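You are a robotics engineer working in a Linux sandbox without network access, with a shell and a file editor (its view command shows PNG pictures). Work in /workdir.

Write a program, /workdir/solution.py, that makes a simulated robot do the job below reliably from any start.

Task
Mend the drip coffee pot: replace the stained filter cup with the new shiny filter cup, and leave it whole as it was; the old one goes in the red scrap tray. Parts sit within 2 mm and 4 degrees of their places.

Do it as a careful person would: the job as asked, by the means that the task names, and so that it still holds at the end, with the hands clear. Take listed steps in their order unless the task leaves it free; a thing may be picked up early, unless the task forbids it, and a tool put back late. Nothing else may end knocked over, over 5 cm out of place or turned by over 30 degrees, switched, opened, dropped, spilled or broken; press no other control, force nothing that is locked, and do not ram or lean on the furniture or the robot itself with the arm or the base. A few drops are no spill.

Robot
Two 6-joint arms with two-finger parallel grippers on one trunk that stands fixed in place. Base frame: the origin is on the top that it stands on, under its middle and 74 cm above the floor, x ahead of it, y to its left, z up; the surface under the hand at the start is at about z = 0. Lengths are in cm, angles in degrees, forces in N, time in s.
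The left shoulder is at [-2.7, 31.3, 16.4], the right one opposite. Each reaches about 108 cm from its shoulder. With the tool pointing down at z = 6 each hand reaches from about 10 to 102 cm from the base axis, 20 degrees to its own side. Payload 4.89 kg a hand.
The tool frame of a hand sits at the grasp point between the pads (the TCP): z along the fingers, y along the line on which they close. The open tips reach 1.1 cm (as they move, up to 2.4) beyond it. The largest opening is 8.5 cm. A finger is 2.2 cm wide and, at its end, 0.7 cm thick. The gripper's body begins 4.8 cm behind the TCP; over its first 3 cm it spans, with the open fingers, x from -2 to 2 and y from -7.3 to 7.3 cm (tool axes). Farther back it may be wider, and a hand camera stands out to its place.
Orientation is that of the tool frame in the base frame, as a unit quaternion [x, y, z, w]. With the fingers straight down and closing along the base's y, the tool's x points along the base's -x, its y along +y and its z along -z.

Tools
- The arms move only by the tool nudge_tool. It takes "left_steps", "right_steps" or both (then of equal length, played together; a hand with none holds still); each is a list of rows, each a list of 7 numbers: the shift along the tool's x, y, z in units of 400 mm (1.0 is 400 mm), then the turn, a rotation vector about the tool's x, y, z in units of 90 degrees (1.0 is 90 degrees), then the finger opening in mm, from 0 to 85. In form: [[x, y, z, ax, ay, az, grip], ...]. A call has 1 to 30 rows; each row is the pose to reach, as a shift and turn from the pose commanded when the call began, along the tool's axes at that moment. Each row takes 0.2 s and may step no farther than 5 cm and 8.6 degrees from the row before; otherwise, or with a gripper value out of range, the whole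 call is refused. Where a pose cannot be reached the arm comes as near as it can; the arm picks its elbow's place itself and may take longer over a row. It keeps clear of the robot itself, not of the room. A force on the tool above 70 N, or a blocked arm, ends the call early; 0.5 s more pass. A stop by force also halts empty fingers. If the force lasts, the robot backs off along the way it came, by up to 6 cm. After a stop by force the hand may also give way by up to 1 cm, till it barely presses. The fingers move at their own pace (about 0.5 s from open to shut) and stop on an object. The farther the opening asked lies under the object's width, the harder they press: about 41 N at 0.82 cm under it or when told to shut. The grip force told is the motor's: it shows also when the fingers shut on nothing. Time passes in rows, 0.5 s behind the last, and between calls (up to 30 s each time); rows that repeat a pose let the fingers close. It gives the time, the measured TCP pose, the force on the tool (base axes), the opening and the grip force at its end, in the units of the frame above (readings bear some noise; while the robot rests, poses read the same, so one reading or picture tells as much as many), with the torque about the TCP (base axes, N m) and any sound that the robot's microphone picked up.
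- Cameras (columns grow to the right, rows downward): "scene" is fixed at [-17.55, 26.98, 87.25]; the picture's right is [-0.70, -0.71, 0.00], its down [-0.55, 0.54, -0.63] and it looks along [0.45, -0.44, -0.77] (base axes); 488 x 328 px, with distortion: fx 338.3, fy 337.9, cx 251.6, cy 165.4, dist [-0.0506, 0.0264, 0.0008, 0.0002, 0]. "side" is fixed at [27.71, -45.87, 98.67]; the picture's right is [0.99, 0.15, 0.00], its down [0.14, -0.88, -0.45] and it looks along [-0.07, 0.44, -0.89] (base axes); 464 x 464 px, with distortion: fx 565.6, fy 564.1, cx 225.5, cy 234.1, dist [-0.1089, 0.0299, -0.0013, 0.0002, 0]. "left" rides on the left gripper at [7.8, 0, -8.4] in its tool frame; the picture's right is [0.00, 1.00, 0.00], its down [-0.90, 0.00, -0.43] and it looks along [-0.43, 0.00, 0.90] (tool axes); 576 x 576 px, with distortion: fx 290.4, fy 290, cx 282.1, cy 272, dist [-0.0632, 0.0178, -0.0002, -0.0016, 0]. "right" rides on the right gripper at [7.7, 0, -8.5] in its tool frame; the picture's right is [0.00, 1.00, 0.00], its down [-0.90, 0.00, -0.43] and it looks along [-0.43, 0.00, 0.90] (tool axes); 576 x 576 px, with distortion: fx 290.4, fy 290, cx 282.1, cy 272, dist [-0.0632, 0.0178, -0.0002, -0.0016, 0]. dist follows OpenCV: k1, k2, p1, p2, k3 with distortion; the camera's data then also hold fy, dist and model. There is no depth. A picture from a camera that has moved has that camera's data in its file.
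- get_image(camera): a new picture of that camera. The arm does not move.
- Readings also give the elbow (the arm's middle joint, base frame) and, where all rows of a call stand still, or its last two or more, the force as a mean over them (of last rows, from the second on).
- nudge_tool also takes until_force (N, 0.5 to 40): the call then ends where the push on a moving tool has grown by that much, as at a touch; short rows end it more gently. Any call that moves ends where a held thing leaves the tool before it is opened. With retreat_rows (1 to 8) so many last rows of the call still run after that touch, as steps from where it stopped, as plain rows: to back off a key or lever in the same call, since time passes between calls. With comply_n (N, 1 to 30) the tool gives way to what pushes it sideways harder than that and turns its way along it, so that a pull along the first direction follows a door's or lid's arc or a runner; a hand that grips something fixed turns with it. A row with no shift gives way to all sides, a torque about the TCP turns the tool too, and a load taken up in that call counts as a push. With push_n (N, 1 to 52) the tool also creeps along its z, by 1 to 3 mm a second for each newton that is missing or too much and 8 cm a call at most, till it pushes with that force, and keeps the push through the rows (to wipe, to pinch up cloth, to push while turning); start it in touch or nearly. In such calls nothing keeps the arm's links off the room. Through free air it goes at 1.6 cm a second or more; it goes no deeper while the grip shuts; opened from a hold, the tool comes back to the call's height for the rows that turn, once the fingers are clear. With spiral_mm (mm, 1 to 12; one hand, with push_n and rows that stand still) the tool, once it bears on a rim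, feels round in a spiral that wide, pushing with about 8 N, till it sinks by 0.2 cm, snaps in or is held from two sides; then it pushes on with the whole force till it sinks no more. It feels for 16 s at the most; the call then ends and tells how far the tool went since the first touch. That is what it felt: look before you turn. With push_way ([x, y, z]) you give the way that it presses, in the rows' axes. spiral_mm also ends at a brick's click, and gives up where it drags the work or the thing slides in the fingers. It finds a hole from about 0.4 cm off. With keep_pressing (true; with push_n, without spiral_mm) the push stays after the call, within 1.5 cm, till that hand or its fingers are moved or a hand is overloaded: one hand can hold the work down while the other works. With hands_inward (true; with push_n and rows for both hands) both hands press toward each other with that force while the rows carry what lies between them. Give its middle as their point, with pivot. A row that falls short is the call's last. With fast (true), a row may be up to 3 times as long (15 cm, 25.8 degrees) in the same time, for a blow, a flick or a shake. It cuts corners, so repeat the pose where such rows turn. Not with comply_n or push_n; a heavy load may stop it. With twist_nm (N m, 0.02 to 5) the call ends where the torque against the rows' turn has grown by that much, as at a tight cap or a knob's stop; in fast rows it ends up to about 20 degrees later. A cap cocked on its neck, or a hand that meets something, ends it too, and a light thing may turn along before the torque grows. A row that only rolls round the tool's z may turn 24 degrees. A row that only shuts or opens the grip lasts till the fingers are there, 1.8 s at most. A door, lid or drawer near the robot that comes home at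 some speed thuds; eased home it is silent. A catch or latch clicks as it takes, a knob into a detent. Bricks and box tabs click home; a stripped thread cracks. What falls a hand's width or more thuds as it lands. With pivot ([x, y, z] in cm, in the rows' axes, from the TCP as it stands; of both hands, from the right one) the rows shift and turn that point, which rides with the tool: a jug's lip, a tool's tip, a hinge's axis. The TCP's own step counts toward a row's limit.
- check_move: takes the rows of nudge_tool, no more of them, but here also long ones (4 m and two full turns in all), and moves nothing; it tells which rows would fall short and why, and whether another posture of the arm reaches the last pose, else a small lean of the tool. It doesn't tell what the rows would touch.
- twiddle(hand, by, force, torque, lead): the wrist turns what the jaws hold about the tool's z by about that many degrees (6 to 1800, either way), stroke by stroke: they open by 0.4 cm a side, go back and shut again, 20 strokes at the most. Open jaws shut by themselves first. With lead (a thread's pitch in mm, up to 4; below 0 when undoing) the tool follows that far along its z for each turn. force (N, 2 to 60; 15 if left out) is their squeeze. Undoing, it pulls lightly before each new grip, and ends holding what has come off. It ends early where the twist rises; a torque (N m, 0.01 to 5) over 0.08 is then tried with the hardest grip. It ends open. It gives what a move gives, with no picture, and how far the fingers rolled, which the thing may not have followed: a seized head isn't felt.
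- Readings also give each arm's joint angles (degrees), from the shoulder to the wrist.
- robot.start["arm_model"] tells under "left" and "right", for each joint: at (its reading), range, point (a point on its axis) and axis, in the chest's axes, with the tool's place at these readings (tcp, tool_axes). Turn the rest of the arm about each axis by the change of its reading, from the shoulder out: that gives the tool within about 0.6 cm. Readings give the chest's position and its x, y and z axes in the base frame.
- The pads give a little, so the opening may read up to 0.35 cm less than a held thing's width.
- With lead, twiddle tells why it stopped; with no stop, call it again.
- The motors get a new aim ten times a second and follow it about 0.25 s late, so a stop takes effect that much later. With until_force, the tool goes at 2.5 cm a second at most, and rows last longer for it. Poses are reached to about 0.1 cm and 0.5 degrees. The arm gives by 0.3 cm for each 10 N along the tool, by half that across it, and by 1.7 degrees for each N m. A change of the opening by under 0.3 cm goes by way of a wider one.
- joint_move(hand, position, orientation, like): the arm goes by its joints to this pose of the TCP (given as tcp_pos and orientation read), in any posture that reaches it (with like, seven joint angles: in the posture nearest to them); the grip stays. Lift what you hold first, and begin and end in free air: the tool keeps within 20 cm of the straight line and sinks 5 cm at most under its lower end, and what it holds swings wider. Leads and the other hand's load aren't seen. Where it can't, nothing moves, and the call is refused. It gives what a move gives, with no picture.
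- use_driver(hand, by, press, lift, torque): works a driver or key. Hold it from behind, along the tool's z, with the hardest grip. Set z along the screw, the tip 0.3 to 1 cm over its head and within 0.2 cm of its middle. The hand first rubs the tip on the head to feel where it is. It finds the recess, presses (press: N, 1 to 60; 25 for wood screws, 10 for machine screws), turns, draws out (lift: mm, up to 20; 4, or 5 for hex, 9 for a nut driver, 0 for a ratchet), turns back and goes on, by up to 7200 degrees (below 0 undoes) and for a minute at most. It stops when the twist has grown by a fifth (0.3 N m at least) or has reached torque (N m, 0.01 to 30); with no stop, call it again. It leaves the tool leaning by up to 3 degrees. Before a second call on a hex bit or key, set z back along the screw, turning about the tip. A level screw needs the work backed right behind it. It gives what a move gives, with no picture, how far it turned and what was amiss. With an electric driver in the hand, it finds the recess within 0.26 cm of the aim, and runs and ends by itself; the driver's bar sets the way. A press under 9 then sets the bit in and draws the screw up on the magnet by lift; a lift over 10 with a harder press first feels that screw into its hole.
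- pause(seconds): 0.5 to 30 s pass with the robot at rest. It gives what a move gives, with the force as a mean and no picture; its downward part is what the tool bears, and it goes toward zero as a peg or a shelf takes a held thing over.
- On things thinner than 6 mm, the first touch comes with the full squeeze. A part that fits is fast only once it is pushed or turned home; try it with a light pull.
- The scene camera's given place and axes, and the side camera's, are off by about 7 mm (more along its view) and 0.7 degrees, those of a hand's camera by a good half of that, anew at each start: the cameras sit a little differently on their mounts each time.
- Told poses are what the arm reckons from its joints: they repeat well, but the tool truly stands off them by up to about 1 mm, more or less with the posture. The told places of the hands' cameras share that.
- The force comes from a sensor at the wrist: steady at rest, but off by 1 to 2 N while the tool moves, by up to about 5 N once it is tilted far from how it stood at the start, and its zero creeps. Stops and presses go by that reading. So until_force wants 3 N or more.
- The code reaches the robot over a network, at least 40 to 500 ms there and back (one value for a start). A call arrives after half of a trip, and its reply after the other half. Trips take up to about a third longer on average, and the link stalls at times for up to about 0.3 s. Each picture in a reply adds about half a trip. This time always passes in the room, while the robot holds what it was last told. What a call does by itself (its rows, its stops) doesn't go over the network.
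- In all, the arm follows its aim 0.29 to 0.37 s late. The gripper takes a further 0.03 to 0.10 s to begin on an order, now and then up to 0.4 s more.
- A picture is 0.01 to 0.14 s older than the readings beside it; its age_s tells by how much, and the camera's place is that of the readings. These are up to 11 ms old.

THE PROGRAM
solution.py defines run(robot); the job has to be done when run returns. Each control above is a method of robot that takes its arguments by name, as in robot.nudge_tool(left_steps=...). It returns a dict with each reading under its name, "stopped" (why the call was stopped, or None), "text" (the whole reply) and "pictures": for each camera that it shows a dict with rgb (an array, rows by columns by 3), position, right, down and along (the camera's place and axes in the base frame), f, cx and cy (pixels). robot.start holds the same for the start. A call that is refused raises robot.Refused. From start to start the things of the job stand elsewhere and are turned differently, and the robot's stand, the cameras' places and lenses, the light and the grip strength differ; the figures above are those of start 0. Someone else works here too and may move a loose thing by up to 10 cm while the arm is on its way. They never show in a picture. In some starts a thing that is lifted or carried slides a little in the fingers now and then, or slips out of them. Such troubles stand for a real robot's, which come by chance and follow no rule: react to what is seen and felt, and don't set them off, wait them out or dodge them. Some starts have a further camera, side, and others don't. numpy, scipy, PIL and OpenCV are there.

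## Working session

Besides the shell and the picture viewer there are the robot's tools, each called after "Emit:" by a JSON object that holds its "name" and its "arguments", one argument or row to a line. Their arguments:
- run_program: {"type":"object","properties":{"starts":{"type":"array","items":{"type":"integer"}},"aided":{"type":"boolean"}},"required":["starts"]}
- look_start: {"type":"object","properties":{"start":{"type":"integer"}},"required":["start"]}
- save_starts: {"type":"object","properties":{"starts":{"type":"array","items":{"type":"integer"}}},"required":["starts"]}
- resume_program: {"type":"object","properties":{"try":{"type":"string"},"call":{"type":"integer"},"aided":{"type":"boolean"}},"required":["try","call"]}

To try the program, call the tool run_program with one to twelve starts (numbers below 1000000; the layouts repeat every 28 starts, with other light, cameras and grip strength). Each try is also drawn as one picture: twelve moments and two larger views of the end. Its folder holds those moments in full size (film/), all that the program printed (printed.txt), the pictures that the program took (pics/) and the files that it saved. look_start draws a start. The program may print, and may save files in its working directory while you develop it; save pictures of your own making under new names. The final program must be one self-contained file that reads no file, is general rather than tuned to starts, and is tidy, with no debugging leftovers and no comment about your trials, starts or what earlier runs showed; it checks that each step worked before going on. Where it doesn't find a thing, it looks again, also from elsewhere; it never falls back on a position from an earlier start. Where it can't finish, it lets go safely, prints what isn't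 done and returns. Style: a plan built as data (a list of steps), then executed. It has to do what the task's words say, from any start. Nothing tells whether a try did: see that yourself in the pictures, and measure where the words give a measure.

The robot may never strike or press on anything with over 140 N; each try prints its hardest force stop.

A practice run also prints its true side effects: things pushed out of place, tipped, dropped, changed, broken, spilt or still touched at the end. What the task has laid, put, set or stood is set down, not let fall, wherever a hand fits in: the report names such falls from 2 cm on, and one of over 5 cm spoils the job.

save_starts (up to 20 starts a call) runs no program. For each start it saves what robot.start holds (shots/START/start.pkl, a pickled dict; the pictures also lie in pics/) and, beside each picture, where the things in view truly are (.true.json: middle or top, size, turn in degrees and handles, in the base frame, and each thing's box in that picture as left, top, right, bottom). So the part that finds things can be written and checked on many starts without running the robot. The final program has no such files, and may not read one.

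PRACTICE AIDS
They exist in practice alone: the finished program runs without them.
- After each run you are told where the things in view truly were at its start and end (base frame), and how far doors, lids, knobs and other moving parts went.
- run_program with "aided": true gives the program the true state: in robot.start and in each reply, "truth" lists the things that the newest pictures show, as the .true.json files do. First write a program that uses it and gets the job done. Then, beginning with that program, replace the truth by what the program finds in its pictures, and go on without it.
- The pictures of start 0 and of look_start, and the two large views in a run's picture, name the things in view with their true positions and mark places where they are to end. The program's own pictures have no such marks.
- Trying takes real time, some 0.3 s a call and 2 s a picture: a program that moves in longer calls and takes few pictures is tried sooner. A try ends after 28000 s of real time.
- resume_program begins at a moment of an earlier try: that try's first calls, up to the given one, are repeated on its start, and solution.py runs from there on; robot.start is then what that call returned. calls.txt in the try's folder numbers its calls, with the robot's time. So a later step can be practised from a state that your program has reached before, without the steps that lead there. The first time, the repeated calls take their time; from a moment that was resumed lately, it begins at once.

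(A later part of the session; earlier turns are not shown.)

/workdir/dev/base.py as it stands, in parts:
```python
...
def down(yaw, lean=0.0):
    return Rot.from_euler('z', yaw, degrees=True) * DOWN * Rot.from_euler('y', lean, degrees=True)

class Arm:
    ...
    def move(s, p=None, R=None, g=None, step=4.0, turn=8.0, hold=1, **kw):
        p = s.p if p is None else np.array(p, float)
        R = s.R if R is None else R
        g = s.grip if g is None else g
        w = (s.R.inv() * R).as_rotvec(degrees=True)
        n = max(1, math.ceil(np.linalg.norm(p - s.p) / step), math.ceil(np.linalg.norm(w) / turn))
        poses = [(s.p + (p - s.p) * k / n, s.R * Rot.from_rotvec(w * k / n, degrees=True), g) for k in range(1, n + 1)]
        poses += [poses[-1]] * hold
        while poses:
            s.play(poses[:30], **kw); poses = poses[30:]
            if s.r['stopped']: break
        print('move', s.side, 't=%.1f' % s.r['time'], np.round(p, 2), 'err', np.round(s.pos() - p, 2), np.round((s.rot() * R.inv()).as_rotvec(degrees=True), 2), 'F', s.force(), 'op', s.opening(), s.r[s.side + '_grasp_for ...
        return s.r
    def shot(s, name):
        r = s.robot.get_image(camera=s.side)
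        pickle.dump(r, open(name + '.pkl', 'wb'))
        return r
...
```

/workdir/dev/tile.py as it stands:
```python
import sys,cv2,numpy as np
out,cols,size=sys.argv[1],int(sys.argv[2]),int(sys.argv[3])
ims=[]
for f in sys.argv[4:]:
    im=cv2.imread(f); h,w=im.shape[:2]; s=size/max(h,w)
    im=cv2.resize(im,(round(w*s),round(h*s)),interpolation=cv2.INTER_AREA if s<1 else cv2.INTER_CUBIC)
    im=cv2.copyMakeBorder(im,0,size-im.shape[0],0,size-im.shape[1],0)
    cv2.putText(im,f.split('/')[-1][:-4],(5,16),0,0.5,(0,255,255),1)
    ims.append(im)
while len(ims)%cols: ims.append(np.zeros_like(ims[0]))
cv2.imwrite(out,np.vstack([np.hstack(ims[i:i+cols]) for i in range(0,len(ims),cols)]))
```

```bash
cd /workdir; grep -v "T {" runs/004_start0/printed.txt | cut -c1-420; grep "lid" runs/004_start0/printed.txt | cut -c1-120; python3 dev/tile.py pics/t.png 4 450 $(ls runs/004_start0/pics/*left.png | tail -n +2)
```

```text
move right t=2.1 [ 35. -65.  40.] err [-0.04 -0.02  0.  ] [-0.22  0.06 -0.02] F [-0.1  0.1 -0.3] op 8.52 0.0 [-59.6, -19.2, 0.0, 98.0, 78.9, 90.1, -29.6] []
move right t=4.4 [ 15. -80.  40.] err [-0.04  0.01 -0.03] [ 0.03 -0.16 -0.05] F [-0.2 -0.3  0.2] op 8.52 0.2 [-96.8, -16.3, 0.0, 96.0, 79.7, 89.9, -26.8] []
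move right t=6.9 [-15. -75.  40.] err [-0.1   0.06 -0.03] [-0.12 -0.23  0.05] F [ 0.   0.  -0.2] op 8.52 0.2 [-142.8, -16.1, 0.0, 95.9, 79.6, 89.7, -32.8] []
move left t=8.8 [ 21.8 -11.4  36. ] err [-0.04  0.    0.01] [-0.11 -0.23  0.  ] F [-0.5  0.4  0.7] op 4.52 0.0 [59.7, 6.5, 0.0, 81.2, 87.8, 90.1, 59.7] []
0 26 {'stopped': None, 'text': 'every row is in reach', 'every row is in reach': '', 'truth': [{'name': 'drip pot', 'centre': [21.8, -11.5, 4.2], 'size': [15.4, 8.6, 6.8], 'yaw': -92.0, 'tilt': 0, 'foot_top_z': [0.8, 7.6]}, {'name': 'shiny filter cup', 'centre': [24.4, -23.8, 4.2], 'size': [7.6, 7.6, 6.8], 'yaw': 178.0, 'tilt': 0, 'foot_top_z': [0.8, 7.6]}, {'name': 'drip pot lid', 'centre': [21.8, -11.4, 14.5], 'siz
0 10 {'stopped': None, 'text': 'every row is in reach', 'every row is in reach': '', 'truth': [{'name': 'drip pot', 'centre': [21.8, -11.5, 4.2], 'size': [15.4, 8.6, 6.8], 'yaw': -92.0, 'tilt': 0, 'foot_top_z': [0.8, 7.6]}, {'name': 'shiny filter cup', 'centre': [24.4, -23.8, 4.2], 'size': [7.6, 7.6, 6.8], 'yaw': 178.0, 'tilt': 0, 'foot_top_z': [0.8, 7.6]}, {'name': 'drip pot lid', 'centre': [21.8, -11.4, 14.5], 'siz
-45 26 {'stopped': None, 'text': 'every row is in reach', 'every row is in reach': '', 'truth': [{'name': 'drip pot', 'centre': [21.8, -11.5, 4.2], 'size': [15.4, 8.6, 6.8], 'yaw': -92.0, 'tilt': 0, 'foot_top_z': [0.8, 7.6]}, {'name': 'shiny filter cup', 'centre': [24.4, -23.8, 4.2], 'size': [7.6, 7.6, 6.8], 'yaw': 178.0, 'tilt': 0, 'foot_top_z': [0.8, 7.6]}, {'name': 'drip pot lid', 'centre': [21.8, -11.4, 14.5], 's
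-45 10 {'stopped': None, 'text': 'every row is in reach', 'every row is in reach': '', 'truth': [{'name': 'drip pot', 'centre': [21.8, -11.5, 4.2], 'size': [15.4, 8.6, 6.8], 'yaw': -92.0, 'tilt': 0, 'foot_top_z': [0.8, 7.6]}, {'name': 'shiny filter cup', 'centre': [24.4, -23.8, 4.2], 'size': [7.6, 7.6, 6.8], 'yaw': 178.0, 'tilt': 0, 'foot_top_z': [0.8, 7.6]}, {'name': 'drip pot lid', 'centre': [21.8, -11.4, 14.5], 's
-90 26 {'stopped': None, 'text': 'every row is in reach', 'every row is in reach': '', 'truth': [{'name': 'drip pot', 'centre': [21.8, -11.5, 4.2], 'size': [15.4, 8.6, 6.8], 'yaw': -92.0, 'tilt': 0, 'foot_top_z': [0.8, 7.6]}, {'name': 'shiny filter cup', 'centre': [24.4, -23.8, 4.2], 'size': [7.6, 7.6, 6.8], 'yaw': 178.0, 'tilt': 0, 'foot_top_z': [0.8, 7.6]}, {'name': 'drip pot lid', 'centre': [21.8, -11.4, 14.5], 's
-90 10 {'stopped': None, 'text': 'every row is in reach', 'every row is in reach': '', 'truth': [{'name': 'drip pot', 'centre': [21.8, -11.5, 4.2], 'size': [15.4, 8.6, 6.8], 'yaw': -92.0, 'tilt': 0, 'foot_top_z': [0.8, 7.6]}, {'name': 'shiny filter cup', 'centre': [24.4, -23.8, 4.2], 'size': [7.6, 7.6, 6.8], 'yaw': 178.0, 'tilt': 0, 'foot_top_z': [0.8, 7.6]}, {'name': 'drip pot lid', 'centre': [21.8, -11.4, 14.5], 's
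-180 26 {'stopped': None, 'text': 'every row is in reach', 'every row is in reach': '', 'truth': [{'name': 'drip pot', 'centre': [21.8, -11.5, 4.2], 'size': [15.4, 8.6, 6.8], 'yaw': -92.0, 'tilt': 0, 'foot_top_z': [0.8, 7.6]}, {'name': 'shiny filter cup', 'centre': [24.4, -23.8, 4.2], 'size': [7.6, 7.6, 6.8], 'yaw': 178.0, 'tilt': 0, 'foot_top_z': [0.8, 7.6]}, {'name': 'drip pot lid', 'centre': [21.8, -11.4, 14.5], '
-180 10 {'stopped': None, 'text': 'every row is in reach', 'every row is in reach': '', 'truth': [{'name': 'drip pot', 'centre': [21.8, -11.5, 4.2], 'size': [15.4, 8.6, 6.8], 'yaw': -92.0, 'tilt': 0, 'foot_top_z': [0.8, 7.6]}, {'name': 'shiny filter cup', 'centre': [24.4, -23.8, 4.2], 'size': [7.6, 7.6, 6.8], 'yaw': 178.0, 'tilt': 0, 'foot_top_z': [0.8, 7.6]}, {'name': 'drip pot lid', 'centre': [21.8, -11.4, 14.5], '
45 26 {'stopped': None, 'text': 'every row is in reach', 'every row is in reach': '', 'truth': [{'name': 'drip pot', 'centre': [21.8, -11.5, 4.2], 'size': [15.4, 8.6, 6.8], 'yaw': -92.0, 'tilt': 0, 'foot_top_z': [0.8, 7.6]}, {'name': 'shiny filter cup', 'centre': [24.4, -23.8, 4.2], 'size': [7.6, 7.6, 6.8], 'yaw': 178.0, 'tilt': 0, 'foot_top_z': [0.8, 7.6]}, {'name': 'drip pot lid', 'centre': [21.8, -11.4, 14.5], 'si
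45 10 {'stopped': None, 'text': 'every row is in reach', 'every row is in reach': '', 'truth': [{'name': 'drip pot', 'centre': [21.8, -11.5, 4.2], 'size': [15.4, 8.6, 6.8], 'yaw': -92.0, 'tilt': 0, 'foot_top_z': [0.8, 7.6]}, {'name': 'shiny filter cup', 'centre': [24.4, -23.8, 4.2], 'size': [7.6, 7.6, 6.8], 'yaw': 178.0, 'tilt': 0, 'foot_top_z': [0.8, 7.6]}, {'name': 'drip pot lid', 'centre': [21.8, -11.4, 14.5], 'si
move left t=11.4 [ 21.8 -11.4  22. ] err [-0.03 -0.04  0.01] [-0.11 -0.11  0.  ] F [-0.4 -0.1  0.4] op 4.52 0.0 [59.7, 9.2, 0.0, 98.9, 108.1, 90.1, 59.7] []
move left t=12.9 [ 21.8 -11.4  17.7] err [-0.04 -0.05  0.02] [-0.11 -0.11  0.  ] F [ 0.  -0.4  0.8] op 4.52 0.0 [59.7, 11.3, 0.0, 103.1, 114.5, 90.1, 59.7] []
move left t=15.0 [ 21.8 -11.4  17.7] err [-0.04 -0.04  0.01] [-0.11 -0.11  0.  ] F [0.  0.  0.6] op 1.8 41.3 [59.7, 11.3, 0.0, 103.1, 114.6, 90.1, 59.7] []
move left t=16.6 [ 21.8 -11.4  19. ] err [-0.07 -0.01 -0.03] [-0.11 -0.11  0.  ] F [-0.3 -0.4 -0.6] op 1.8 40.9 [59.7, 10.5, 0.0, 102.0, 112.7, 90.1, 59.7] []
move left t=18.4 [ 21.8 -11.4  24. ] err [-0.04 -0.02 -0.02] [0.11 0.23 0.  ] F [ 0.  -0.1 -0.7] op 1.8 40.3 [59.6, 8.5, 0.0, 96.6, 104.9, 89.9, 59.6] []
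move left t=20.3 [24.8  1.6 24. ] err [-0.08 -0.02 -0.02] [0.23 0.11 0.  ] F [-0.1  0.   0.1] op 1.8 40.5 [47.6, -7.1, 0.0, 112.4, 105.1, 90.0, 47.6] []
move left t=22.2 [24.8  1.6  7.5] err [-0.05 -0.01  0.01] [0.23 0.11 0.  ] F [-0.4  0.  -0.1] op 1.8 40.9 [47.6, 5.6, 0.0, 127.9, 133.2, 90.0, 47.6] []
STOPPED stopped in row 8 (left hand): the force on the tool changed by as much as was asked; the commanded pose now lies on the row's line, as far along as the tool got
move left t=24.4 [24.8  1.6  5.5] err [-0.04 -0.03  0.75] [0.11 0.11 0.  ] F [-0.4 -0.1  0.9] op 1.8 41.2 [47.6, 7.1, 0.0, 128.7, 135.6, 90.0, 47.6] []
time: 24.4
left_tcp_pos: [24.76, 1.57, 6.25]
left_orientation: [0.0, 1.0, 0.001, -0.001]
left_contact_force: [-0.4, -0.1, 0.9]
left_torque: [-0.01, -0.05, 0.0]
left_opening: 1.8
left_grasp_force: 41.2
left_joint angles: [47.6, 7.1, 0.0, 128.7, 135.6, 90.0, 47.6]
left_elbow: [9.0, 37.69, 58.62]
right_tcp_pos: [-15.04, -74.95, 39.99]
right_orientation: [0.819, 0.574, 0.001, 0.001]
right_contact_force: [0.2, -0.2, 0.1]
right_torque: [0.04, 0.01, 0.0]
right_opening: 8.52
right_grasp_force: 0.0
right_joint angles: [-142.8, -16.2, 0.0, 95.9, 79.6, 89.8, -32.8]
right_elbow: [15.9, -35.41, 57.21]
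left joints allow a turn about the tool's z of: [220.0, -120.0]
chest position: [-0.0, -0.01, 16.41]
chest axes: [[1.0, 0.0, 0.0], [0.0, 1.0, 0.0], [0.0, 0.0, 1.0]]
stopped in row 8 (left hand): the force on the tool changed by as much as was asked; the commanded pose now lies on the row's line, as far along as the tool got
move left t=26.4 [24.76  1.57  6.25] err [ 0.    0.   -0.01] [ 0.11  0.   -0.  ] F [-0.3 -0.2  0.6] op 4.52 0.1 [47.6, 7.1, 0.0, 128.6, 135.5, 90.0, 47.6] []
move left t=28.3 [24.8  1.6 24. ] err [-0.06  0.12 -0.01] [-0.11 -0.11  0.  ] F [0.  0.  0.3] op 8.52 0.1 [47.5, -7.3, 0.0, 112.6, 105.3, 90.0, 47.5] []
move left t=30.2 [ 21.8 -11.4  20. ] err [0.   0.04 0.06] [-0.11 -0.11  0.  ] F [0.3 0.3 0.8] op 8.52 0.1 [59.6, 10.0, 0.0, 100.9, 110.9, 90.0, 59.6] []
move left t=31.6 [ 26.8 -11.4  19. ] err [-0.02  0.03  0.09] [-0.11 -0.    0.  ] F [-0.1  0.   0.3] op 8.52 0.1 [55.2, 12.6, 0.0, 99.2, 111.8, 89.9, 55.2] []
move left t=35.1 [ 21.8 -11.4  19. ] err [-0.04  0.05  0.04] [-0.08 -0.24 -0.16] F [-0.1  0.1  0.9] op 8.52 0.0 [59.7, 10.4, 0.0, 102.0, 112.7, 90.2, -30.4] []
move left t=36.9 [21.8 -6.4 17. ] err [-0.03  0.06  0.04] [-0.24  0.08 -0.02] F [-0.1 -0.2  0.4] op 8.52 0.0 [48.4, -2.8, 0.0, 129.1, 145.7, 73.5, -38.8] []
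move left t=40.4 [ 21.8 -11.4  22. ] err [0.   0.08 0.05] [ 0.    0.   -0.11] F [ 0.   0.5 -0.1] op 8.52 0.2 [59.5, 9.1, 0.0, 98.9, 108.0, 90.0, 59.5] []
0 26 {'stopped': None, 'text': 'every row is in reach', 'every row is in reach': '', 'truth': [{'name': 'drip pot', 'cen
0 10 {'stopped': None, 'text': 'every row is in reach', 'every row is in reach': '', 'truth': [{'name': 'drip pot', 'cen
-45 26 {'stopped': None, 'text': 'every row is in reach', 'every row is in reach': '', 'truth': [{'name': 'drip pot', 'c
-45 10 {'stopped': None, 'text': 'every row is in reach', 'every row is in reach': '', 'truth': [{'name': 'drip pot', 'c
-90 26 {'stopped': None, 'text': 'every row is in reach', 'every row is in reach': '', 'truth': [{'name': 'drip pot', 'c
-90 10 {'stopped': None, 'text': 'every row is in reach', 'every row is in reach': '', 'truth': [{'name': 'drip pot', 'c
-180 26 {'stopped': None, 'text': 'every row is in reach', 'every row is in reach': '', 'truth': [{'name': 'drip pot', '
-180 10 {'stopped': None, 'text': 'every row is in reach', 'every row is in reach': '', 'truth': [{'name': 'drip pot', '
45 26 {'stopped': None, 'text': 'every row is in reach', 'every row is in reach': '', 'truth': [{'name': 'drip pot', 'ce
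45 10 {'stopped': None, 'text': 'every row is in reach', 'every row is in reach': '', 'truth': [{'name': 'drip pot', 'ce
   T {'name': 'drip pot lid', 'centre': [21.8, -11.4, 14.5], 'size': [7.0, 7.0, 4.5], 'yaw': -92.0, 'tilt': 0, 'foot_top
   T {'name': 'drip pot lid', 'centre': [21.8, -11.4, 14.5], 'size': [7.0, 7.0, 4.5], 'yaw': -92.0, 'tilt': 0, 'foot_top
   T {'name': 'drip pot lid', 'centre': [21.8, -11.4, 15.7], 'size': [7.0, 7.0, 4.5], 'yaw': -92.0, 'tilt': 0, 'foot_top
   T {'name': 'drip pot lid', 'centre': [21.8, -11.4, 20.7], 'size': [7.0, 7.0, 4.5], 'yaw': -92.0, 'tilt': 0, 'foot_top
   T {'name': 'drip pot lid', 'centre': [24.8, 1.6, 3.1], 'size': [7.0, 7.0, 4.5], 'yaw': -92.0, 'tilt': 0, 'foot_top_z'
   T {'name': 'drip pot lid', 'centre': [24.8, 1.6, 3.1], 'size': [7.0, 7.0, 4.5], 'yaw': -92.0, 'tilt': 0, 'foot_top_z'
   T {'name': 'drip pot lid', 'centre': [24.8, 1.6, 3.1], 'size': [7.0, 7.0, 4.5], 'yaw': -92.0, 'tilt': 0, 'foot_top_z'
   T {'name': 'drip pot lid', 'centre': [24.8, 1.6, 3.1], 'size': [7.0, 7.0, 4.5], 'yaw': -92.0, 'tilt': 0, 'foot_top_z'
   T {'name': 'drip pot lid', 'centre': [24.8, 1.6, 3.1], 'size': [7.0, 7.0, 4.5], 'yaw': -92.0, 'tilt': 0, 'foot_top_z'
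   T {'name': 'drip pot lid', 'centre': [24.8, 1.6, 3.1], 'size': [7.0, 7.0, 4.5], 'yaw': -92.0, 'tilt': 0, 'foot_top_z'
```

View /workdir/pics/t.png

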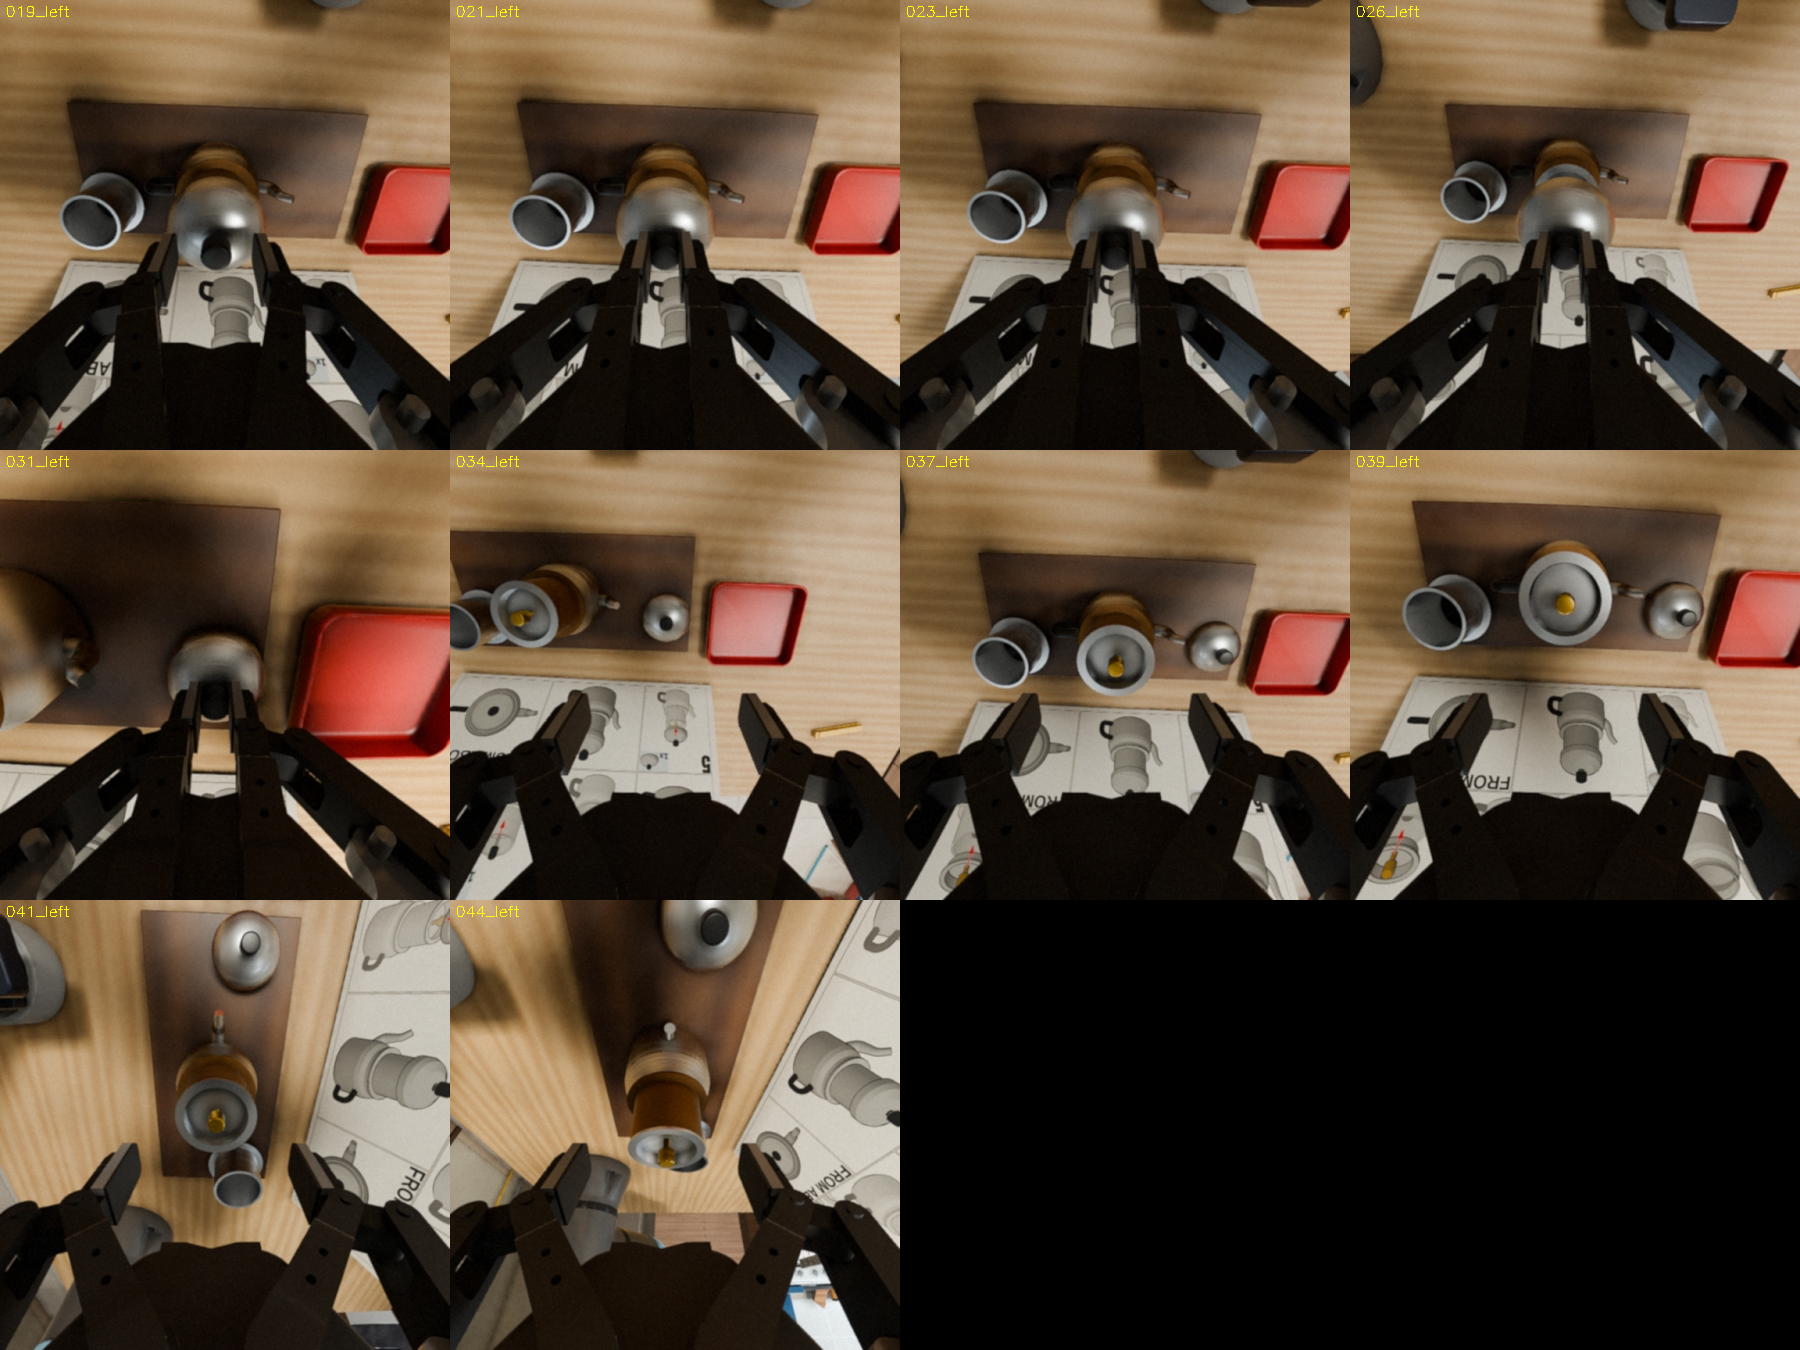

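```bash
cd /workdir; sed -i 's/        p = s.p if p is None else np.array(p, float)/        p = s.p if p is None else np.array(p, float)\n        R = s.R if R is None else R\n        s.sync()/' dev/base.py
cat >> dev/base.py <<'E'
Z=np.array([0,0,1.])
def show(r, *keys):
    for t in r.get('truth', []):
        if any(k in t['name'] for k in keys) if keys else not any(k in t['name'] for k in ('leaflet','scale','dial','timer','board','scrap')):
            print('   T', t['name'], t['centre'], t['size'], t['yaw'], t['tilt'], t['foot_top_z'])
E
cat > dev/e3.py <<'E'
def run(robot):
    L = Arm(robot, 'left')
    pot = np.array([21.8,-11.4,0])
    L.move(pot+20*Z, down(0), g=30)
    L.move(pot+15.5*Z, step=1.5); L.shot('b0')
    L.move(g=0,hold=3)
    L.move(pot+17.5*Z, step=0.5)
    L.move(pot+24*Z, step=1.5); show(L.shot('b3'))
    q=pot+[-4,13,0]
    L.move(q+24*Z)
    L.move(q+6*Z)
    r=L.move(q+4*Z,step=0.2,until_force=4)
    L.move(g=30,hold=3)
    L.move(q+10*Z,g=85); show(L.shot('b5'),'spread')
    L.move(q+[0,6,10],down(-90,-35)); L.shot('b51')
    L.move(q+[0,6,24],down(-45))
    L.move(pot+20*Z,down(0)); show(L.shot('b6'))
    L.move(pot+[6,0,17]); L.shot('b7')
    L.move(pot+[0,0,17],down(-90)); L.shot('b8')
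    L.move(pot+[0,0,22],down(0))
E
cat dev/base.py dev/e3.py > solution.py
```

```text
(no output)
```

Emit:
{"name": "resume_program", "arguments": {
  "try": "004_start0",
  "call": 39,
  "aided": true
}}

```text
start 0: the program ran to its end; ended at 74 s after 23 calls; force stops 0; side effects: none; picture: runs/005_start0/film.png
truly, at the start (base frame, cm): drip pot middle [21.8, -11.5, 4.2], turned -92.0 degrees; shiny filter cup middle [24.4, -23.8, 4.2], turned 178.0 degrees; drip pot lid middle [21.8, -11.4, 14.5], turned -92.0 degrees; stained filter cup middle [21.8, -11.4, 9.4], turned -92.0 degrees; scrap top [25.9, 14.2, 0.4], turned -91.0 degrees; drip coffee pot leaflet middle [44.9, -12.4, 13.3], turned -93.0 degrees; kitchen scale middle [78.0, -40.0, 16.9], turned 0.0 degrees; dial middle [75.0, -14.0, 20.8], turned to 0.0 degrees (shut 0.0, open 355.0); coffee board middle [21.8, -11.4, 0.4], turned -92.0 degrees; red scrap tray middle [25.9, 14.2, 1.4], turned -91.0 degrees; kitchen timer middle [75.0, -14.0, 17.7], turned 0.0 degrees
truly, at the end (base frame, cm): drip pot middle [21.8, -11.5, 4.2], turned -92.0 degrees; shiny filter cup middle [24.4, -23.8, 4.2], turned 178.0 degrees; coffee press disc middle [21.9, -11.4, 8.9], turned -92.0 degrees; water spreader dish middle [17.8, 1.6, 2.1], turned -92.0 degrees; drip pot lid middle [24.8, 1.6, 3.1], turned -92.0 degrees; stained filter cup middle [21.9, -11.4, 9.4], turned -92.0 degrees; scrap top [25.9, 14.2, 0.4], turned -91.0 degrees; coffee board middle [21.8, -11.4, 0.4], turned -92.0 degrees; drip coffee pot leaflet middle [44.9, -12.4, 13.3], turned -93.0 degrees; red scrap tray middle [25.9, 14.2, 1.4], turned -91.0 degrees
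truly, parts that move: dial turns from 0 (shut) to 355 (open) degrees: 0 at the start, 0 to 0 on the way, 0 at the end; bag clip jaw turns from 0 (shut) to 110 (open) degrees: -0 at the start, -0 to -0 on the way, -0 at the end
3.1] [7.0, 7.0, 4.5] -92.0 0 [0.8, 5.3]
   T stained filter cup [21.9, -11.4, 9.4] [7.6, 7.6, 6.8] -92.0 0 [6.0, 12.8]
move left t=50.9 [17.8  1.6 24. ] err [ 0.01 -0.02 -0.06] [ 0.   -0.   -0.11] F [-0.4  0.2  0.3] op 1.28 41.2 [55.2, -10.8, 0.0, 115.6, 104.7, 90.0, 55.1] []
move left t=52.8 [17.8  1.6  6. ] err [-0.05 -0.01  0.08] [0.   0.   0.46] F [-0.5  0.1 -0.2] op 1.28 40.6 [55.2, 4.1, 0.0, 132.6, 136.7, 90.0, 55.6] []
STOPPED stopped in row 10 (left hand): the force on the tool changed by as much as was asked; the commanded pose now lies on the row's line, as far along as the tool got
move left t=55.3 [17.8  1.6  4. ] err [-0.01 -0.06  0.7 ] [ 0.11 -0.   -0.11] F [0.3 0.3 0.7] op 1.28 41.1 [55.2, 6.0, 0.0, 133.4, 139.4, 90.0, 55.1] []
move left t=57.0 [17.79  1.54  4.7 ] err [0. 0. 0.] [0. 0. 0.] F [0.  0.1 0.3] op 3.04 0.1 [55.2, 6.0, 0.0, 133.4, 139.4, 90.0, 55.1] []
move left t=58.3 [17.8  1.6 10. ] err [ 0.03  0.04 -0.04] [-0.11  0.    0.  ] F [-0.3  0.  -0.2] op 8.52 0.1 [55.1, -0.8, 0.0, 129.9, 129.1, 90.0, 55.0] []
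   T water spreader dish [17.8, 1.6, 2.1] [6.2, 6.2, 2.6] -92.0 0 [0.8, 3.4]
move left t=61.5 [17.8  7.6 10. ] err [-0.08 -0.41  0.  ] [1.82 1.74 6.34] F [-0.8  0.2  0.2] op 8.52 0.1 [29.7, -21.6, 0.0, 159.4, 157.7, 62.9, -48.7] []
move left t=64.0 [17.8  7.6 24. ] err [ 0.07 -0.03  0.07] [ 0.04  0.11 -0.03] F [-0.2  0.   0.1] op 8.52 0.2 [49.4, -19.9, 0.0, 121.8, 101.8, 90.0, 4.3] []
move left t=66.1 [ 21.8 -11.4  20. ] err [ 0.01  0.   -0.11] [0. 0. 0.] F [-0.2  0.4  0.1] op 8.52 0.0 [59.6, 10.1, 0.0, 101.0, 111.2, 90.0, 59.6] []
   T drip pot [21.8, -11.5, 4.2] [15.4, 8.6, 6.8] -92.0 0 [0.8, 7.6]
   T shiny filter cup [24.4, -23.8, 4.2] [7.6, 7.6, 6.8] 178.0 0 [0.8, 7.6]
   T coffee press disc [21.9, -11.4, 8.9] [5.2, 5.2, 5.0] -92.0 0 [6.4, 11.4]
   T water spreader dish [17.8, 1.6, 2.1] [6.2, 6.2, 2.6] -92.0 0 [0.8, 3.4]
   T drip pot lid [24.8, 1.6, 3.1] [7.0, 7.0, 4.5] -92.0 0 [0.8, 5.3]
   T stained filter cup [21.9, -11.4, 9.4] [7.6, 7.6, 6.8] -92.0 0 [6.0, 12.8]
move left t=67.5 [ 27.8 -11.4  17. ] err [0.02 0.04 0.02] [0.11 0.11 0.  ] F [-0.2  0.1  0.1] op 8.52 0.0 [54.3, 14.3, 0.0, 100.3, 114.5, 90.0, 54.4] []
move left t=71.0 [ 21.8 -11.4  17. ] err [ 0.02 -0.03  0.01] [-0.24 -0.08  0.16] F [0.1 0.3 0.6] op 8.52 0.0 [59.6, 11.7, 0.0, 103.8, 115.7, 89.9, -30.2] []
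move left t=74.4 [ 21.8 -11.4  22. ] err [ 0.   -0.01 -0.01] [ 0.11  0.11 -0.11] F [-0.3  0.2 -0.1] op 8.52 0.0 [59.6, 9.3, 0.0, 98.8, 107.9, 90.0, 59.5] []
```

```bash
cd /workdir; head -8 runs/005_start0/printed.txt | cut -c1-200; python3 dev/tile.py pics/t.png 4 450 $(ls runs/005_start0/pics/*left.png | tail -n 7)
```

```text
move left t=42.1 [ 21.8 -11.4  20. ] err [-0.03 -0.01  0.02] [-0.11  0.   -0.11] F [-0.2  0.4  0.3] op 3.0 0.1 [59.6, 10.1, 0.0, 100.9, 111.1, 90.0, 59.5] []
move left t=43.8 [ 21.8 -11.4  15.5] err [-0.04 -0.01  0.02] [0.   0.   0.34] F [0.1 0.4 0.8] op 3.0 0.2 [59.6, 12.7, 0.0, 104.9, 117.6, 90.0, 60.1] []
move left t=45.4 [ 21.8 -11.4  15.5] err [0.1  0.   0.03] [ 0.   -0.   -0.11] F [-0.7 -0.2  0.2] op 1.28 40.4 [59.5, 12.7, 0.0, 104.9, 117.5, 90.0, 59.4] []
move left t=47.1 [ 21.8 -11.4  17.5] err [-0.04  0.   -0.04] [ 0.   -0.   -0.11] F [-0.2  0.1  0.1] op 1.28 41.2 [59.6, 11.4, 0.0, 103.3, 114.7, 90.0, 59.6] []
move left t=49.0 [ 21.8 -11.4  24. ] err [-0.06  0.03 -0.03] [ 0.   -0.   -0.11] F [-0.6  0.3 -0.5] op 1.28 40.3 [59.6, 8.4, 0.0, 96.8, 105.2, 90.0, 59.6] []
   T drip pot [21.8, -11.5, 4.2] [15.4, 8.6, 6.8] -92.0 0 [0.8, 7.6]
   T shiny filter cup [24.4, -23.8, 4.2] [7.6, 7.6, 6.8] 178.0 0 [0.8, 7.6]
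   T coffee press disc [21.9, -11.4, 8.9] [5.2, 5.2, 5.0] -92.0 0 [6.4, 11.4]
```

View /workdir/pics/t.png

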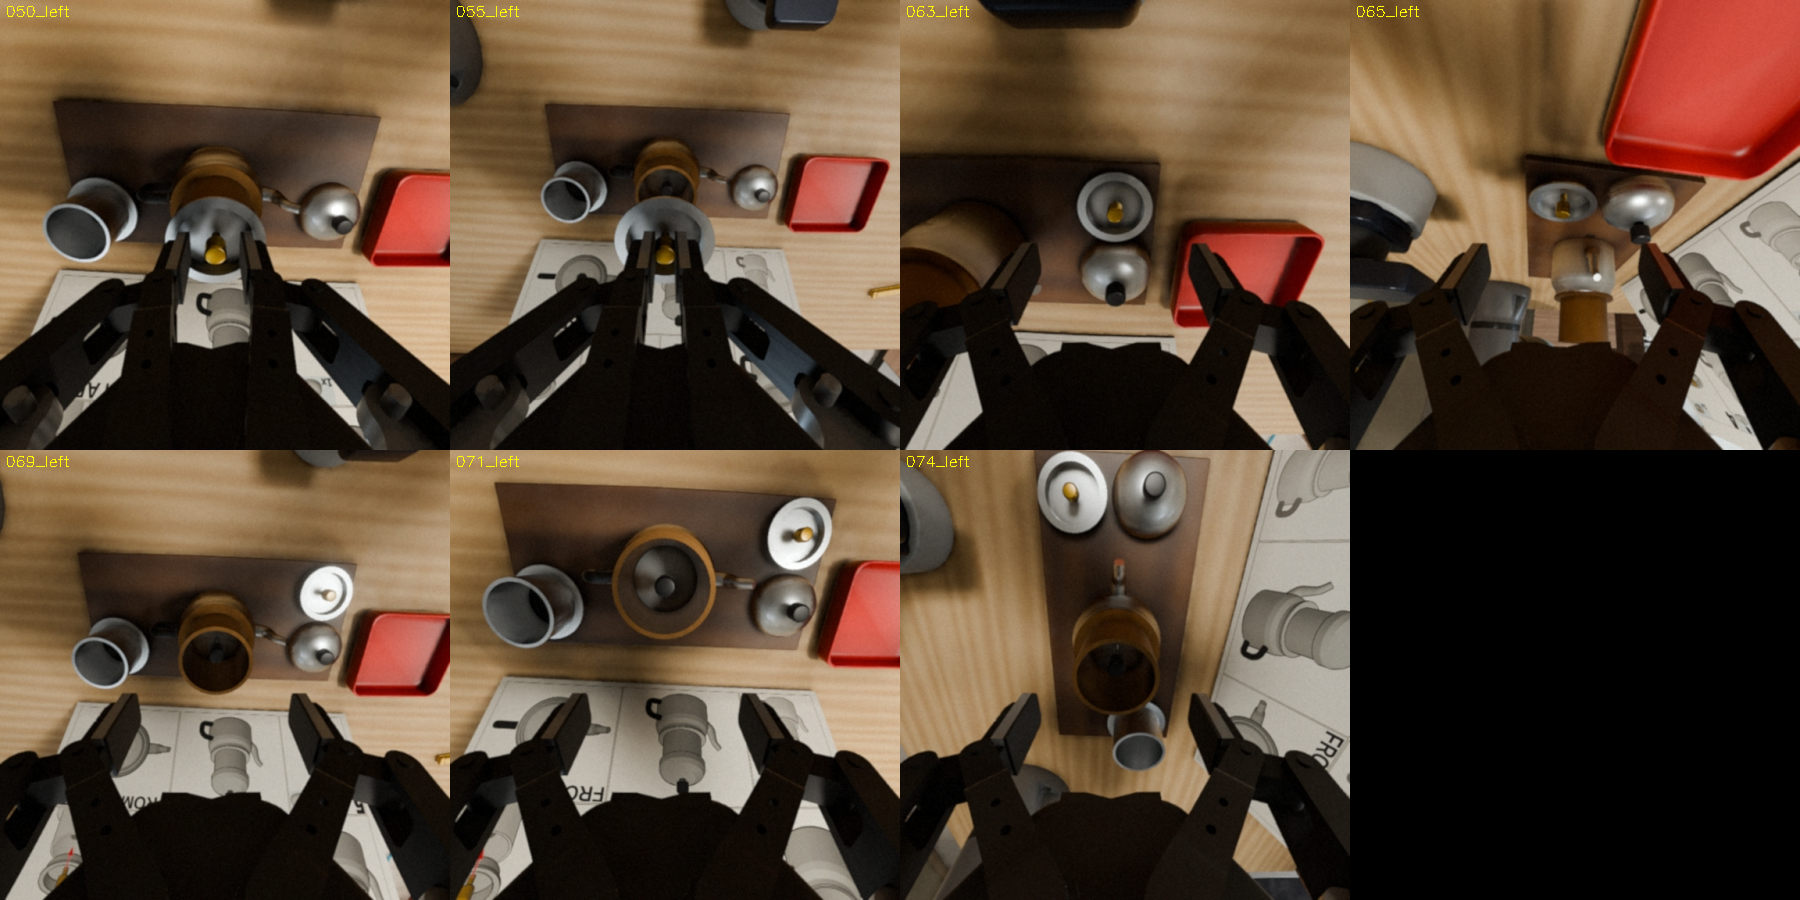

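```bash
cd /workdir; cat > dev/e4.py <<'E'
def run(robot):
    L = Arm(robot, 'left')
    pot = np.array([21.85,-11.4,0]); cup=np.array([24.4,-23.8,0]); tray=np.array([25.9,14.2,0])
    qd=pot+[-4.7,-12,0]; qs=np.array([17.8,1.6,0]); ql=np.array([24.8,1.6,0])
    def pick(p,z,g,hi=24):
        L.move(p+hi*Z, g=g)
        L.move(p+(z+4)*Z); 
        L.move(p+z*Z, step=0.5, until_force=5)
        L.move(g=0,hold=3)
        L.move(p+(z+2)*Z, step=0.5)
        L.move(p+hi*Z, step=2.5)
    def put(p,z,g,name,dz=2):
        L.move(p+24*Z); show(L.shot(name+'0'))
        L.move(p+(z+dz)*Z); L.shot(name+'1')
        L.move(p+(z-1)*Z,step=0.2,until_force=4)
        L.move(g=g,hold=3)
        L.move(p+(z+6)*Z,step=1.5); L.move(g=85); show(L.shot(name+'2'))
        L.move(p+24*Z)
    pick(pot,12.5,24)
    put(qd,6.9,24,'disc')
    pick(pot,11.5,85)
    put(tray,5.9,85,'old')
    L.move(pot+20*Z); show(L.shot('pot0'))
    L.move(pot+[5,0,14]); L.shot('pot1')
    L.move(pot+24*Z)
    pick(cup,6.3,85)
    put(pot,11.5,85,'new',3)
    pick(qd,6.9,24)
    put(pot,12.5,24,'disc_in',8)
    pick(qs,4.7,30)
    put(pot,15.5,30,'spr_in',3)
    pick(ql,6.3,40)
    put(pot,17.7,40,'lid_in',3)
E
cat dev/base.py dev/e4.py > solution.py
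```

```text
(no output)
```

Emit:
{"name": "resume_program", "arguments": {
  "try": "005_start0",
  "call": 62,
  "aided": true
}}

```text
start 0: the program crashed; ended at 112 s after 24 calls; force stops 0; side effects: wj filter old is still touched; picture: runs/006_start0/film.png
truly, at the start (base frame, cm): drip pot middle [21.8, -11.5, 4.2], turned -92.0 degrees; shiny filter cup middle [24.4, -23.8, 4.2], turned 178.0 degrees; drip pot lid middle [21.8, -11.4, 14.5], turned -92.0 degrees; stained filter cup middle [21.8, -11.4, 9.4], turned -92.0 degrees; scrap top [25.9, 14.2, 0.4], turned -91.0 degrees; drip coffee pot leaflet middle [44.9, -12.4, 13.3], turned -93.0 degrees; kitchen scale middle [78.0, -40.0, 16.9], turned 0.0 degrees; dial middle [75.0, -14.0, 20.8], turned to 0.0 degrees (shut 0.0, open 355.0); coffee board middle [21.8, -11.4, 0.4], turned -92.0 degrees; red scrap tray middle [25.9, 14.2, 1.4], turned -91.0 degrees; kitchen timer middle [75.0, -14.0, 17.7], turned 0.0 degrees
truly, at the end (base frame, cm): drip pot middle [21.8, -11.5, 4.2], turned -92.0 degrees; shiny filter cup middle [24.4, -23.9, 4.2], turned 178.0 degrees; coffee press disc middle [17.2, -23.4, 3.3], turned -92.0 degrees; water spreader dish middle [17.8, 1.6, 2.1], turned -92.0 degrees; drip pot lid middle [24.8, 1.6, 3.1], turned -92.0 degrees; stained filter cup middle [25.8, 14.1, 21.8], turned -92.0 degrees; scrap top [25.9, 14.2, 0.4], turned -91.0 degrees; red scrap tray middle [25.9, 14.2, 1.4], turned -91.0 degrees; coffee board middle [21.8, -11.4, 0.4], turned -92.0 degrees; drip coffee pot leaflet middle [44.9, -12.4, 13.3], turned -93.0 degrees; bag clip middle [46.7, 34.5, 0.6], turned -170.0 degrees; bag clip jaw middle [46.6,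 35.0, 0.9], turned to -0.0 degrees (shut 0.0, open 110.0)
truly, parts that move: dial turns from 0 (shut) to 355 (open) degrees: 0 at the start, 0 to 0 on the way, 0 at the end; bag clip jaw turns from 0 (shut) to 110 (open) degrees: -0 at the start, -0 to -0 on the way, -0 at the end
[24.8, 1.6, 3.1] [7.0, 7.0, 4.5] -92.0 0 [0.8, 5.3]
   T stained filter cup [21.9, -11.4, 9.4] [7.6, 7.6, 6.8] -92.0 0 [6.0, 12.8]
move left t=97.9 [ 17.15 -23.4   24.  ] err [-0.05  0.04  0.02] [0. 0. 0.] F [-0.3 -0.2  0.3] op 8.52 0.0 [68.7, 22.8, 0.0, 78.0, 100.7, 89.9, 68.6] []
move left t=99.6 [ 21.85 -11.4   24.  ] err [ 0.01  0.01 -0.03] [-0.11  0.    0.  ] F [-0.2 -0.3 -0.3] op 8.52 0.0 [59.5, 8.5, 0.0, 96.7, 105.0, 89.9, 59.4] []
move left t=101.1 [ 21.85 -11.4   15.5 ] err [ 0.   -0.01  0.  ] [0. 0. 0.] F [-0.2  0.4  0.3] op 8.52 0.1 [59.6, 12.8, 0.0, 104.8, 117.4, 90.0, 59.5] []
move left t=103.8 [ 21.85 -11.4   11.5 ] err [0.05 0.02 0.03] [-0.  0. -0.] F [-0.5  0.3  0.4] op 8.52 0.1 [59.5, 15.6, 0.0, 107.9, 123.3, 90.0, 59.4] []
move left t=105.5 [ 21.85 -11.4   11.5 ] err [ 0.03 -0.02  0.07] [-0.11  0.    0.  ] F [0.2 1.  2.8] op 6.0 40.3 [59.5, 15.6, 0.0, 107.8, 123.3, 90.0, 59.5] []
move left t=107.2 [ 21.85 -11.4   13.5 ] err [ 0.01 -0.03 -0.08] [-0.11  0.    0.  ] F [-0.1 -0.2  0. ] op 6.0 40.3 [59.5, 14.1, 0.0, 106.5, 120.6, 90.0, 59.4] []
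move left t=109.2 [ 21.85 -11.4   24.  ] err [-0.07 -0.01  0.  ] [ 0.46 -0.12 -0.  ] F [-0.1 -0.2 -0.5] op 6.0 40.5 [59.7, 8.7, 0.0, 96.2, 104.4, 90.3, 59.7] []
move left t=111.4 [25.9 14.2 24. ] err [-0.06 -0.03 -0.12] [-0.23  0.11  0.  ] F [-0.4 -0.2 -0.7] op 6.0 40.3 [31.3, -23.7, 0.0, 124.3, 100.5, 89.9, 31.2] []
   T drip pot [21.8, -11.5, 4.2] [15.4, 8.6, 6.8] -92.0 0 [0.8, 7.6]
   T shiny filter cup [24.4, -23.9, 4.2] [7.6, 7.6, 6.8] 178.0 0 [0.8, 7.6]
   T water spreader dish [17.8, 1.6, 2.1] [6.2, 6.2, 2.6] -92.0 0 [0.8, 3.4]
   T drip pot lid [24.8, 1.6, 3.1] [7.0, 7.0, 4.5] -92.0 0 [0.8, 5.3]
   T stained filter cup [25.8, 14.1, 21.8] [7.6, 7.6, 6.8] -92.0 0 [18.4, 25.2]
   T bag clip [46.7, 34.5, 0.6] [1.8, 9.0, 1.2] -170.0 0 [0.0, 1.2]
Traceback (most recent call last):
  File "solution.py", line 80, in run
    put(tray,5.9,85,'old')
    ~~~^^^^^^^^^^^^^^^^^^^
  File "solution.py", line 71, in put
    L.move(p+24*Z); show(L.shot(name+'0'))
                    ~~~~^^^^^^^^^^^^^^^^^^
  File "solution.py", line 58, in show
    print('   T', t['name'], t['centre'], t['size'], t['yaw'], t['tilt'], t['foot_top_z'])
                                          ~^^^^^^^^
KeyError: 'size'
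```

```bash
cd /workdir; tail -3 runs/006_start0/calls.txt; grep -v "  T " runs/006_start0/printed.txt | head -14 | cut -c1-150; sed -i "s/'board','scrap'))/'board','scrap','clip','can'))/" dev/base.py; python3 - <<'E'
s=open('dev/e4.py').read()
s=s.replace("""    pick(pot,12.5,24)
    put(qd,6.9,24,'disc')
    pick(pot,11.5,85)
""","    L.grip=0\n")
open('dev/e4.py','w').write(s)
E
cat dev/base.py dev/e4.py > solution.py
```

```text
84 109.2 s nudge_tool
85 111.4 s nudge_tool
86 111.5 s get_image
move left t=75.5 [ 21.85 -11.4   24.  ] err [0.03 0.05 0.02] [0. 0. 0.] F [0.  0.  0.5] op 2.44 0.1 [59.5, 8.4, 0.0, 96.6, 104.9, 90.0, 59.4] []
move left t=76.8 [ 21.85 -11.4   16.5 ] err [-0.01 -0.03 -0.02] [0. 0. 0.] F [0.5 0.6 0.5] op 2.44 0.0 [59.6, 12.2, 0.0, 103.9, 115.9, 90.0, 59.5] []
move left t=79.3 [ 21.85 -11.4   12.5 ] err [-0.02 -0.06 -0.04] [0. 0. 0.] F [-0.1  0.2  0. ] op 2.44 0.0 [59.6, 14.9, 0.0, 107.1, 121.8, 90.0, 59.5] 
move left t=81.0 [ 21.85 -11.4   12.5 ] err [0.06 0.01 0.05] [0. 0. 0.] F [-0.3  0.3  0.6] op 1.4 41.0 [59.5, 14.8, 0.0, 107.1, 121.7, 90.0, 59.4] []
move left t=82.7 [ 21.85 -11.4   14.5 ] err [-0.05  0.01  0.  ] [0. 0. 0.] F [-0.3  0.3 -0.2] op 1.4 41.0 [59.6, 13.4, 0.0, 105.7, 118.9, 90.0, 59.5] 
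move left t=84.4 [ 21.85 -11.4   24.  ] err [-0.02 -0.02 -0.03] [ 0.11 -0.   -0.  ] F [0.  0.2 0. ] op 1.4 41.3 [59.6, 8.5, 0.0, 96.6, 104.9, 90.0, 59
move left t=86.1 [ 17.15 -23.4   24.  ] err [ 0.02 -0.04  0.04] [0. 0. 0.] F [-0.4  0.4  0. ] op 1.4 40.9 [68.6, 22.9, 0.0, 77.8, 100.6, 89.9, 68.5] [
move left t=88.0 [ 17.15 -23.4    8.9 ] err [ 0.06  0.06 -0.03] [ 0.  0. -0.] F [-0.1 -0.1  0. ] op 1.4 40.3 [68.6, 30.1, 0.0, 90.7, 120.7, 89.9, 68.5
STOPPED stopped in row 12 (left hand): the force on the tool changed by as much as was asked; the commanded pose now lies on the row's line, as far al
move left t=91.2 [ 17.15 -23.4    5.9 ] err [-0.01 -0.04  1.  ] [ 0.  0. -0.] F [-0.5  0.2  0.3] op 1.4 41.1 [68.6, 31.6, 0.0, 91.7, 123.1, 89.9, 68.6
move left t=92.9 [ 17.14 -23.44   6.9 ] err [0.   0.01 0.  ] [0. 0. 0.] F [-0.4  0.6  0.4] op 2.44 0.0 [68.7, 31.6, 0.0, 91.7, 123.1, 89.9, 68.6] []
move left t=94.8 [ 17.15 -23.4   12.9 ] err [-0.02  0.04 -0.06] [0. 0. 0.] F [-0.4  0.1  0.2] op 2.44 0.0 [68.7, 27.6, 0.0, 88.1, 115.6, 89.9, 68.6] [
move left t=96.3 [ 17.15 -23.4   12.9 ] err [ 0.02 -0.03  0.05] [0. 0. 0.] F [-0.4  0.7  0.1] op 8.52 0.0 [68.6, 27.6, 0.0, 87.9, 115.4, 89.9, 68.5] [
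move left t=97.9 [ 17.15 -23.4   24.  ] err [-0.05  0.04  0.02] [0. 0. 0.] F [-0.3 -0.2  0.3] op 8.52 0.0 [68.7, 22.8, 0.0, 78.0, 100.7, 89.9, 68.6] [
```

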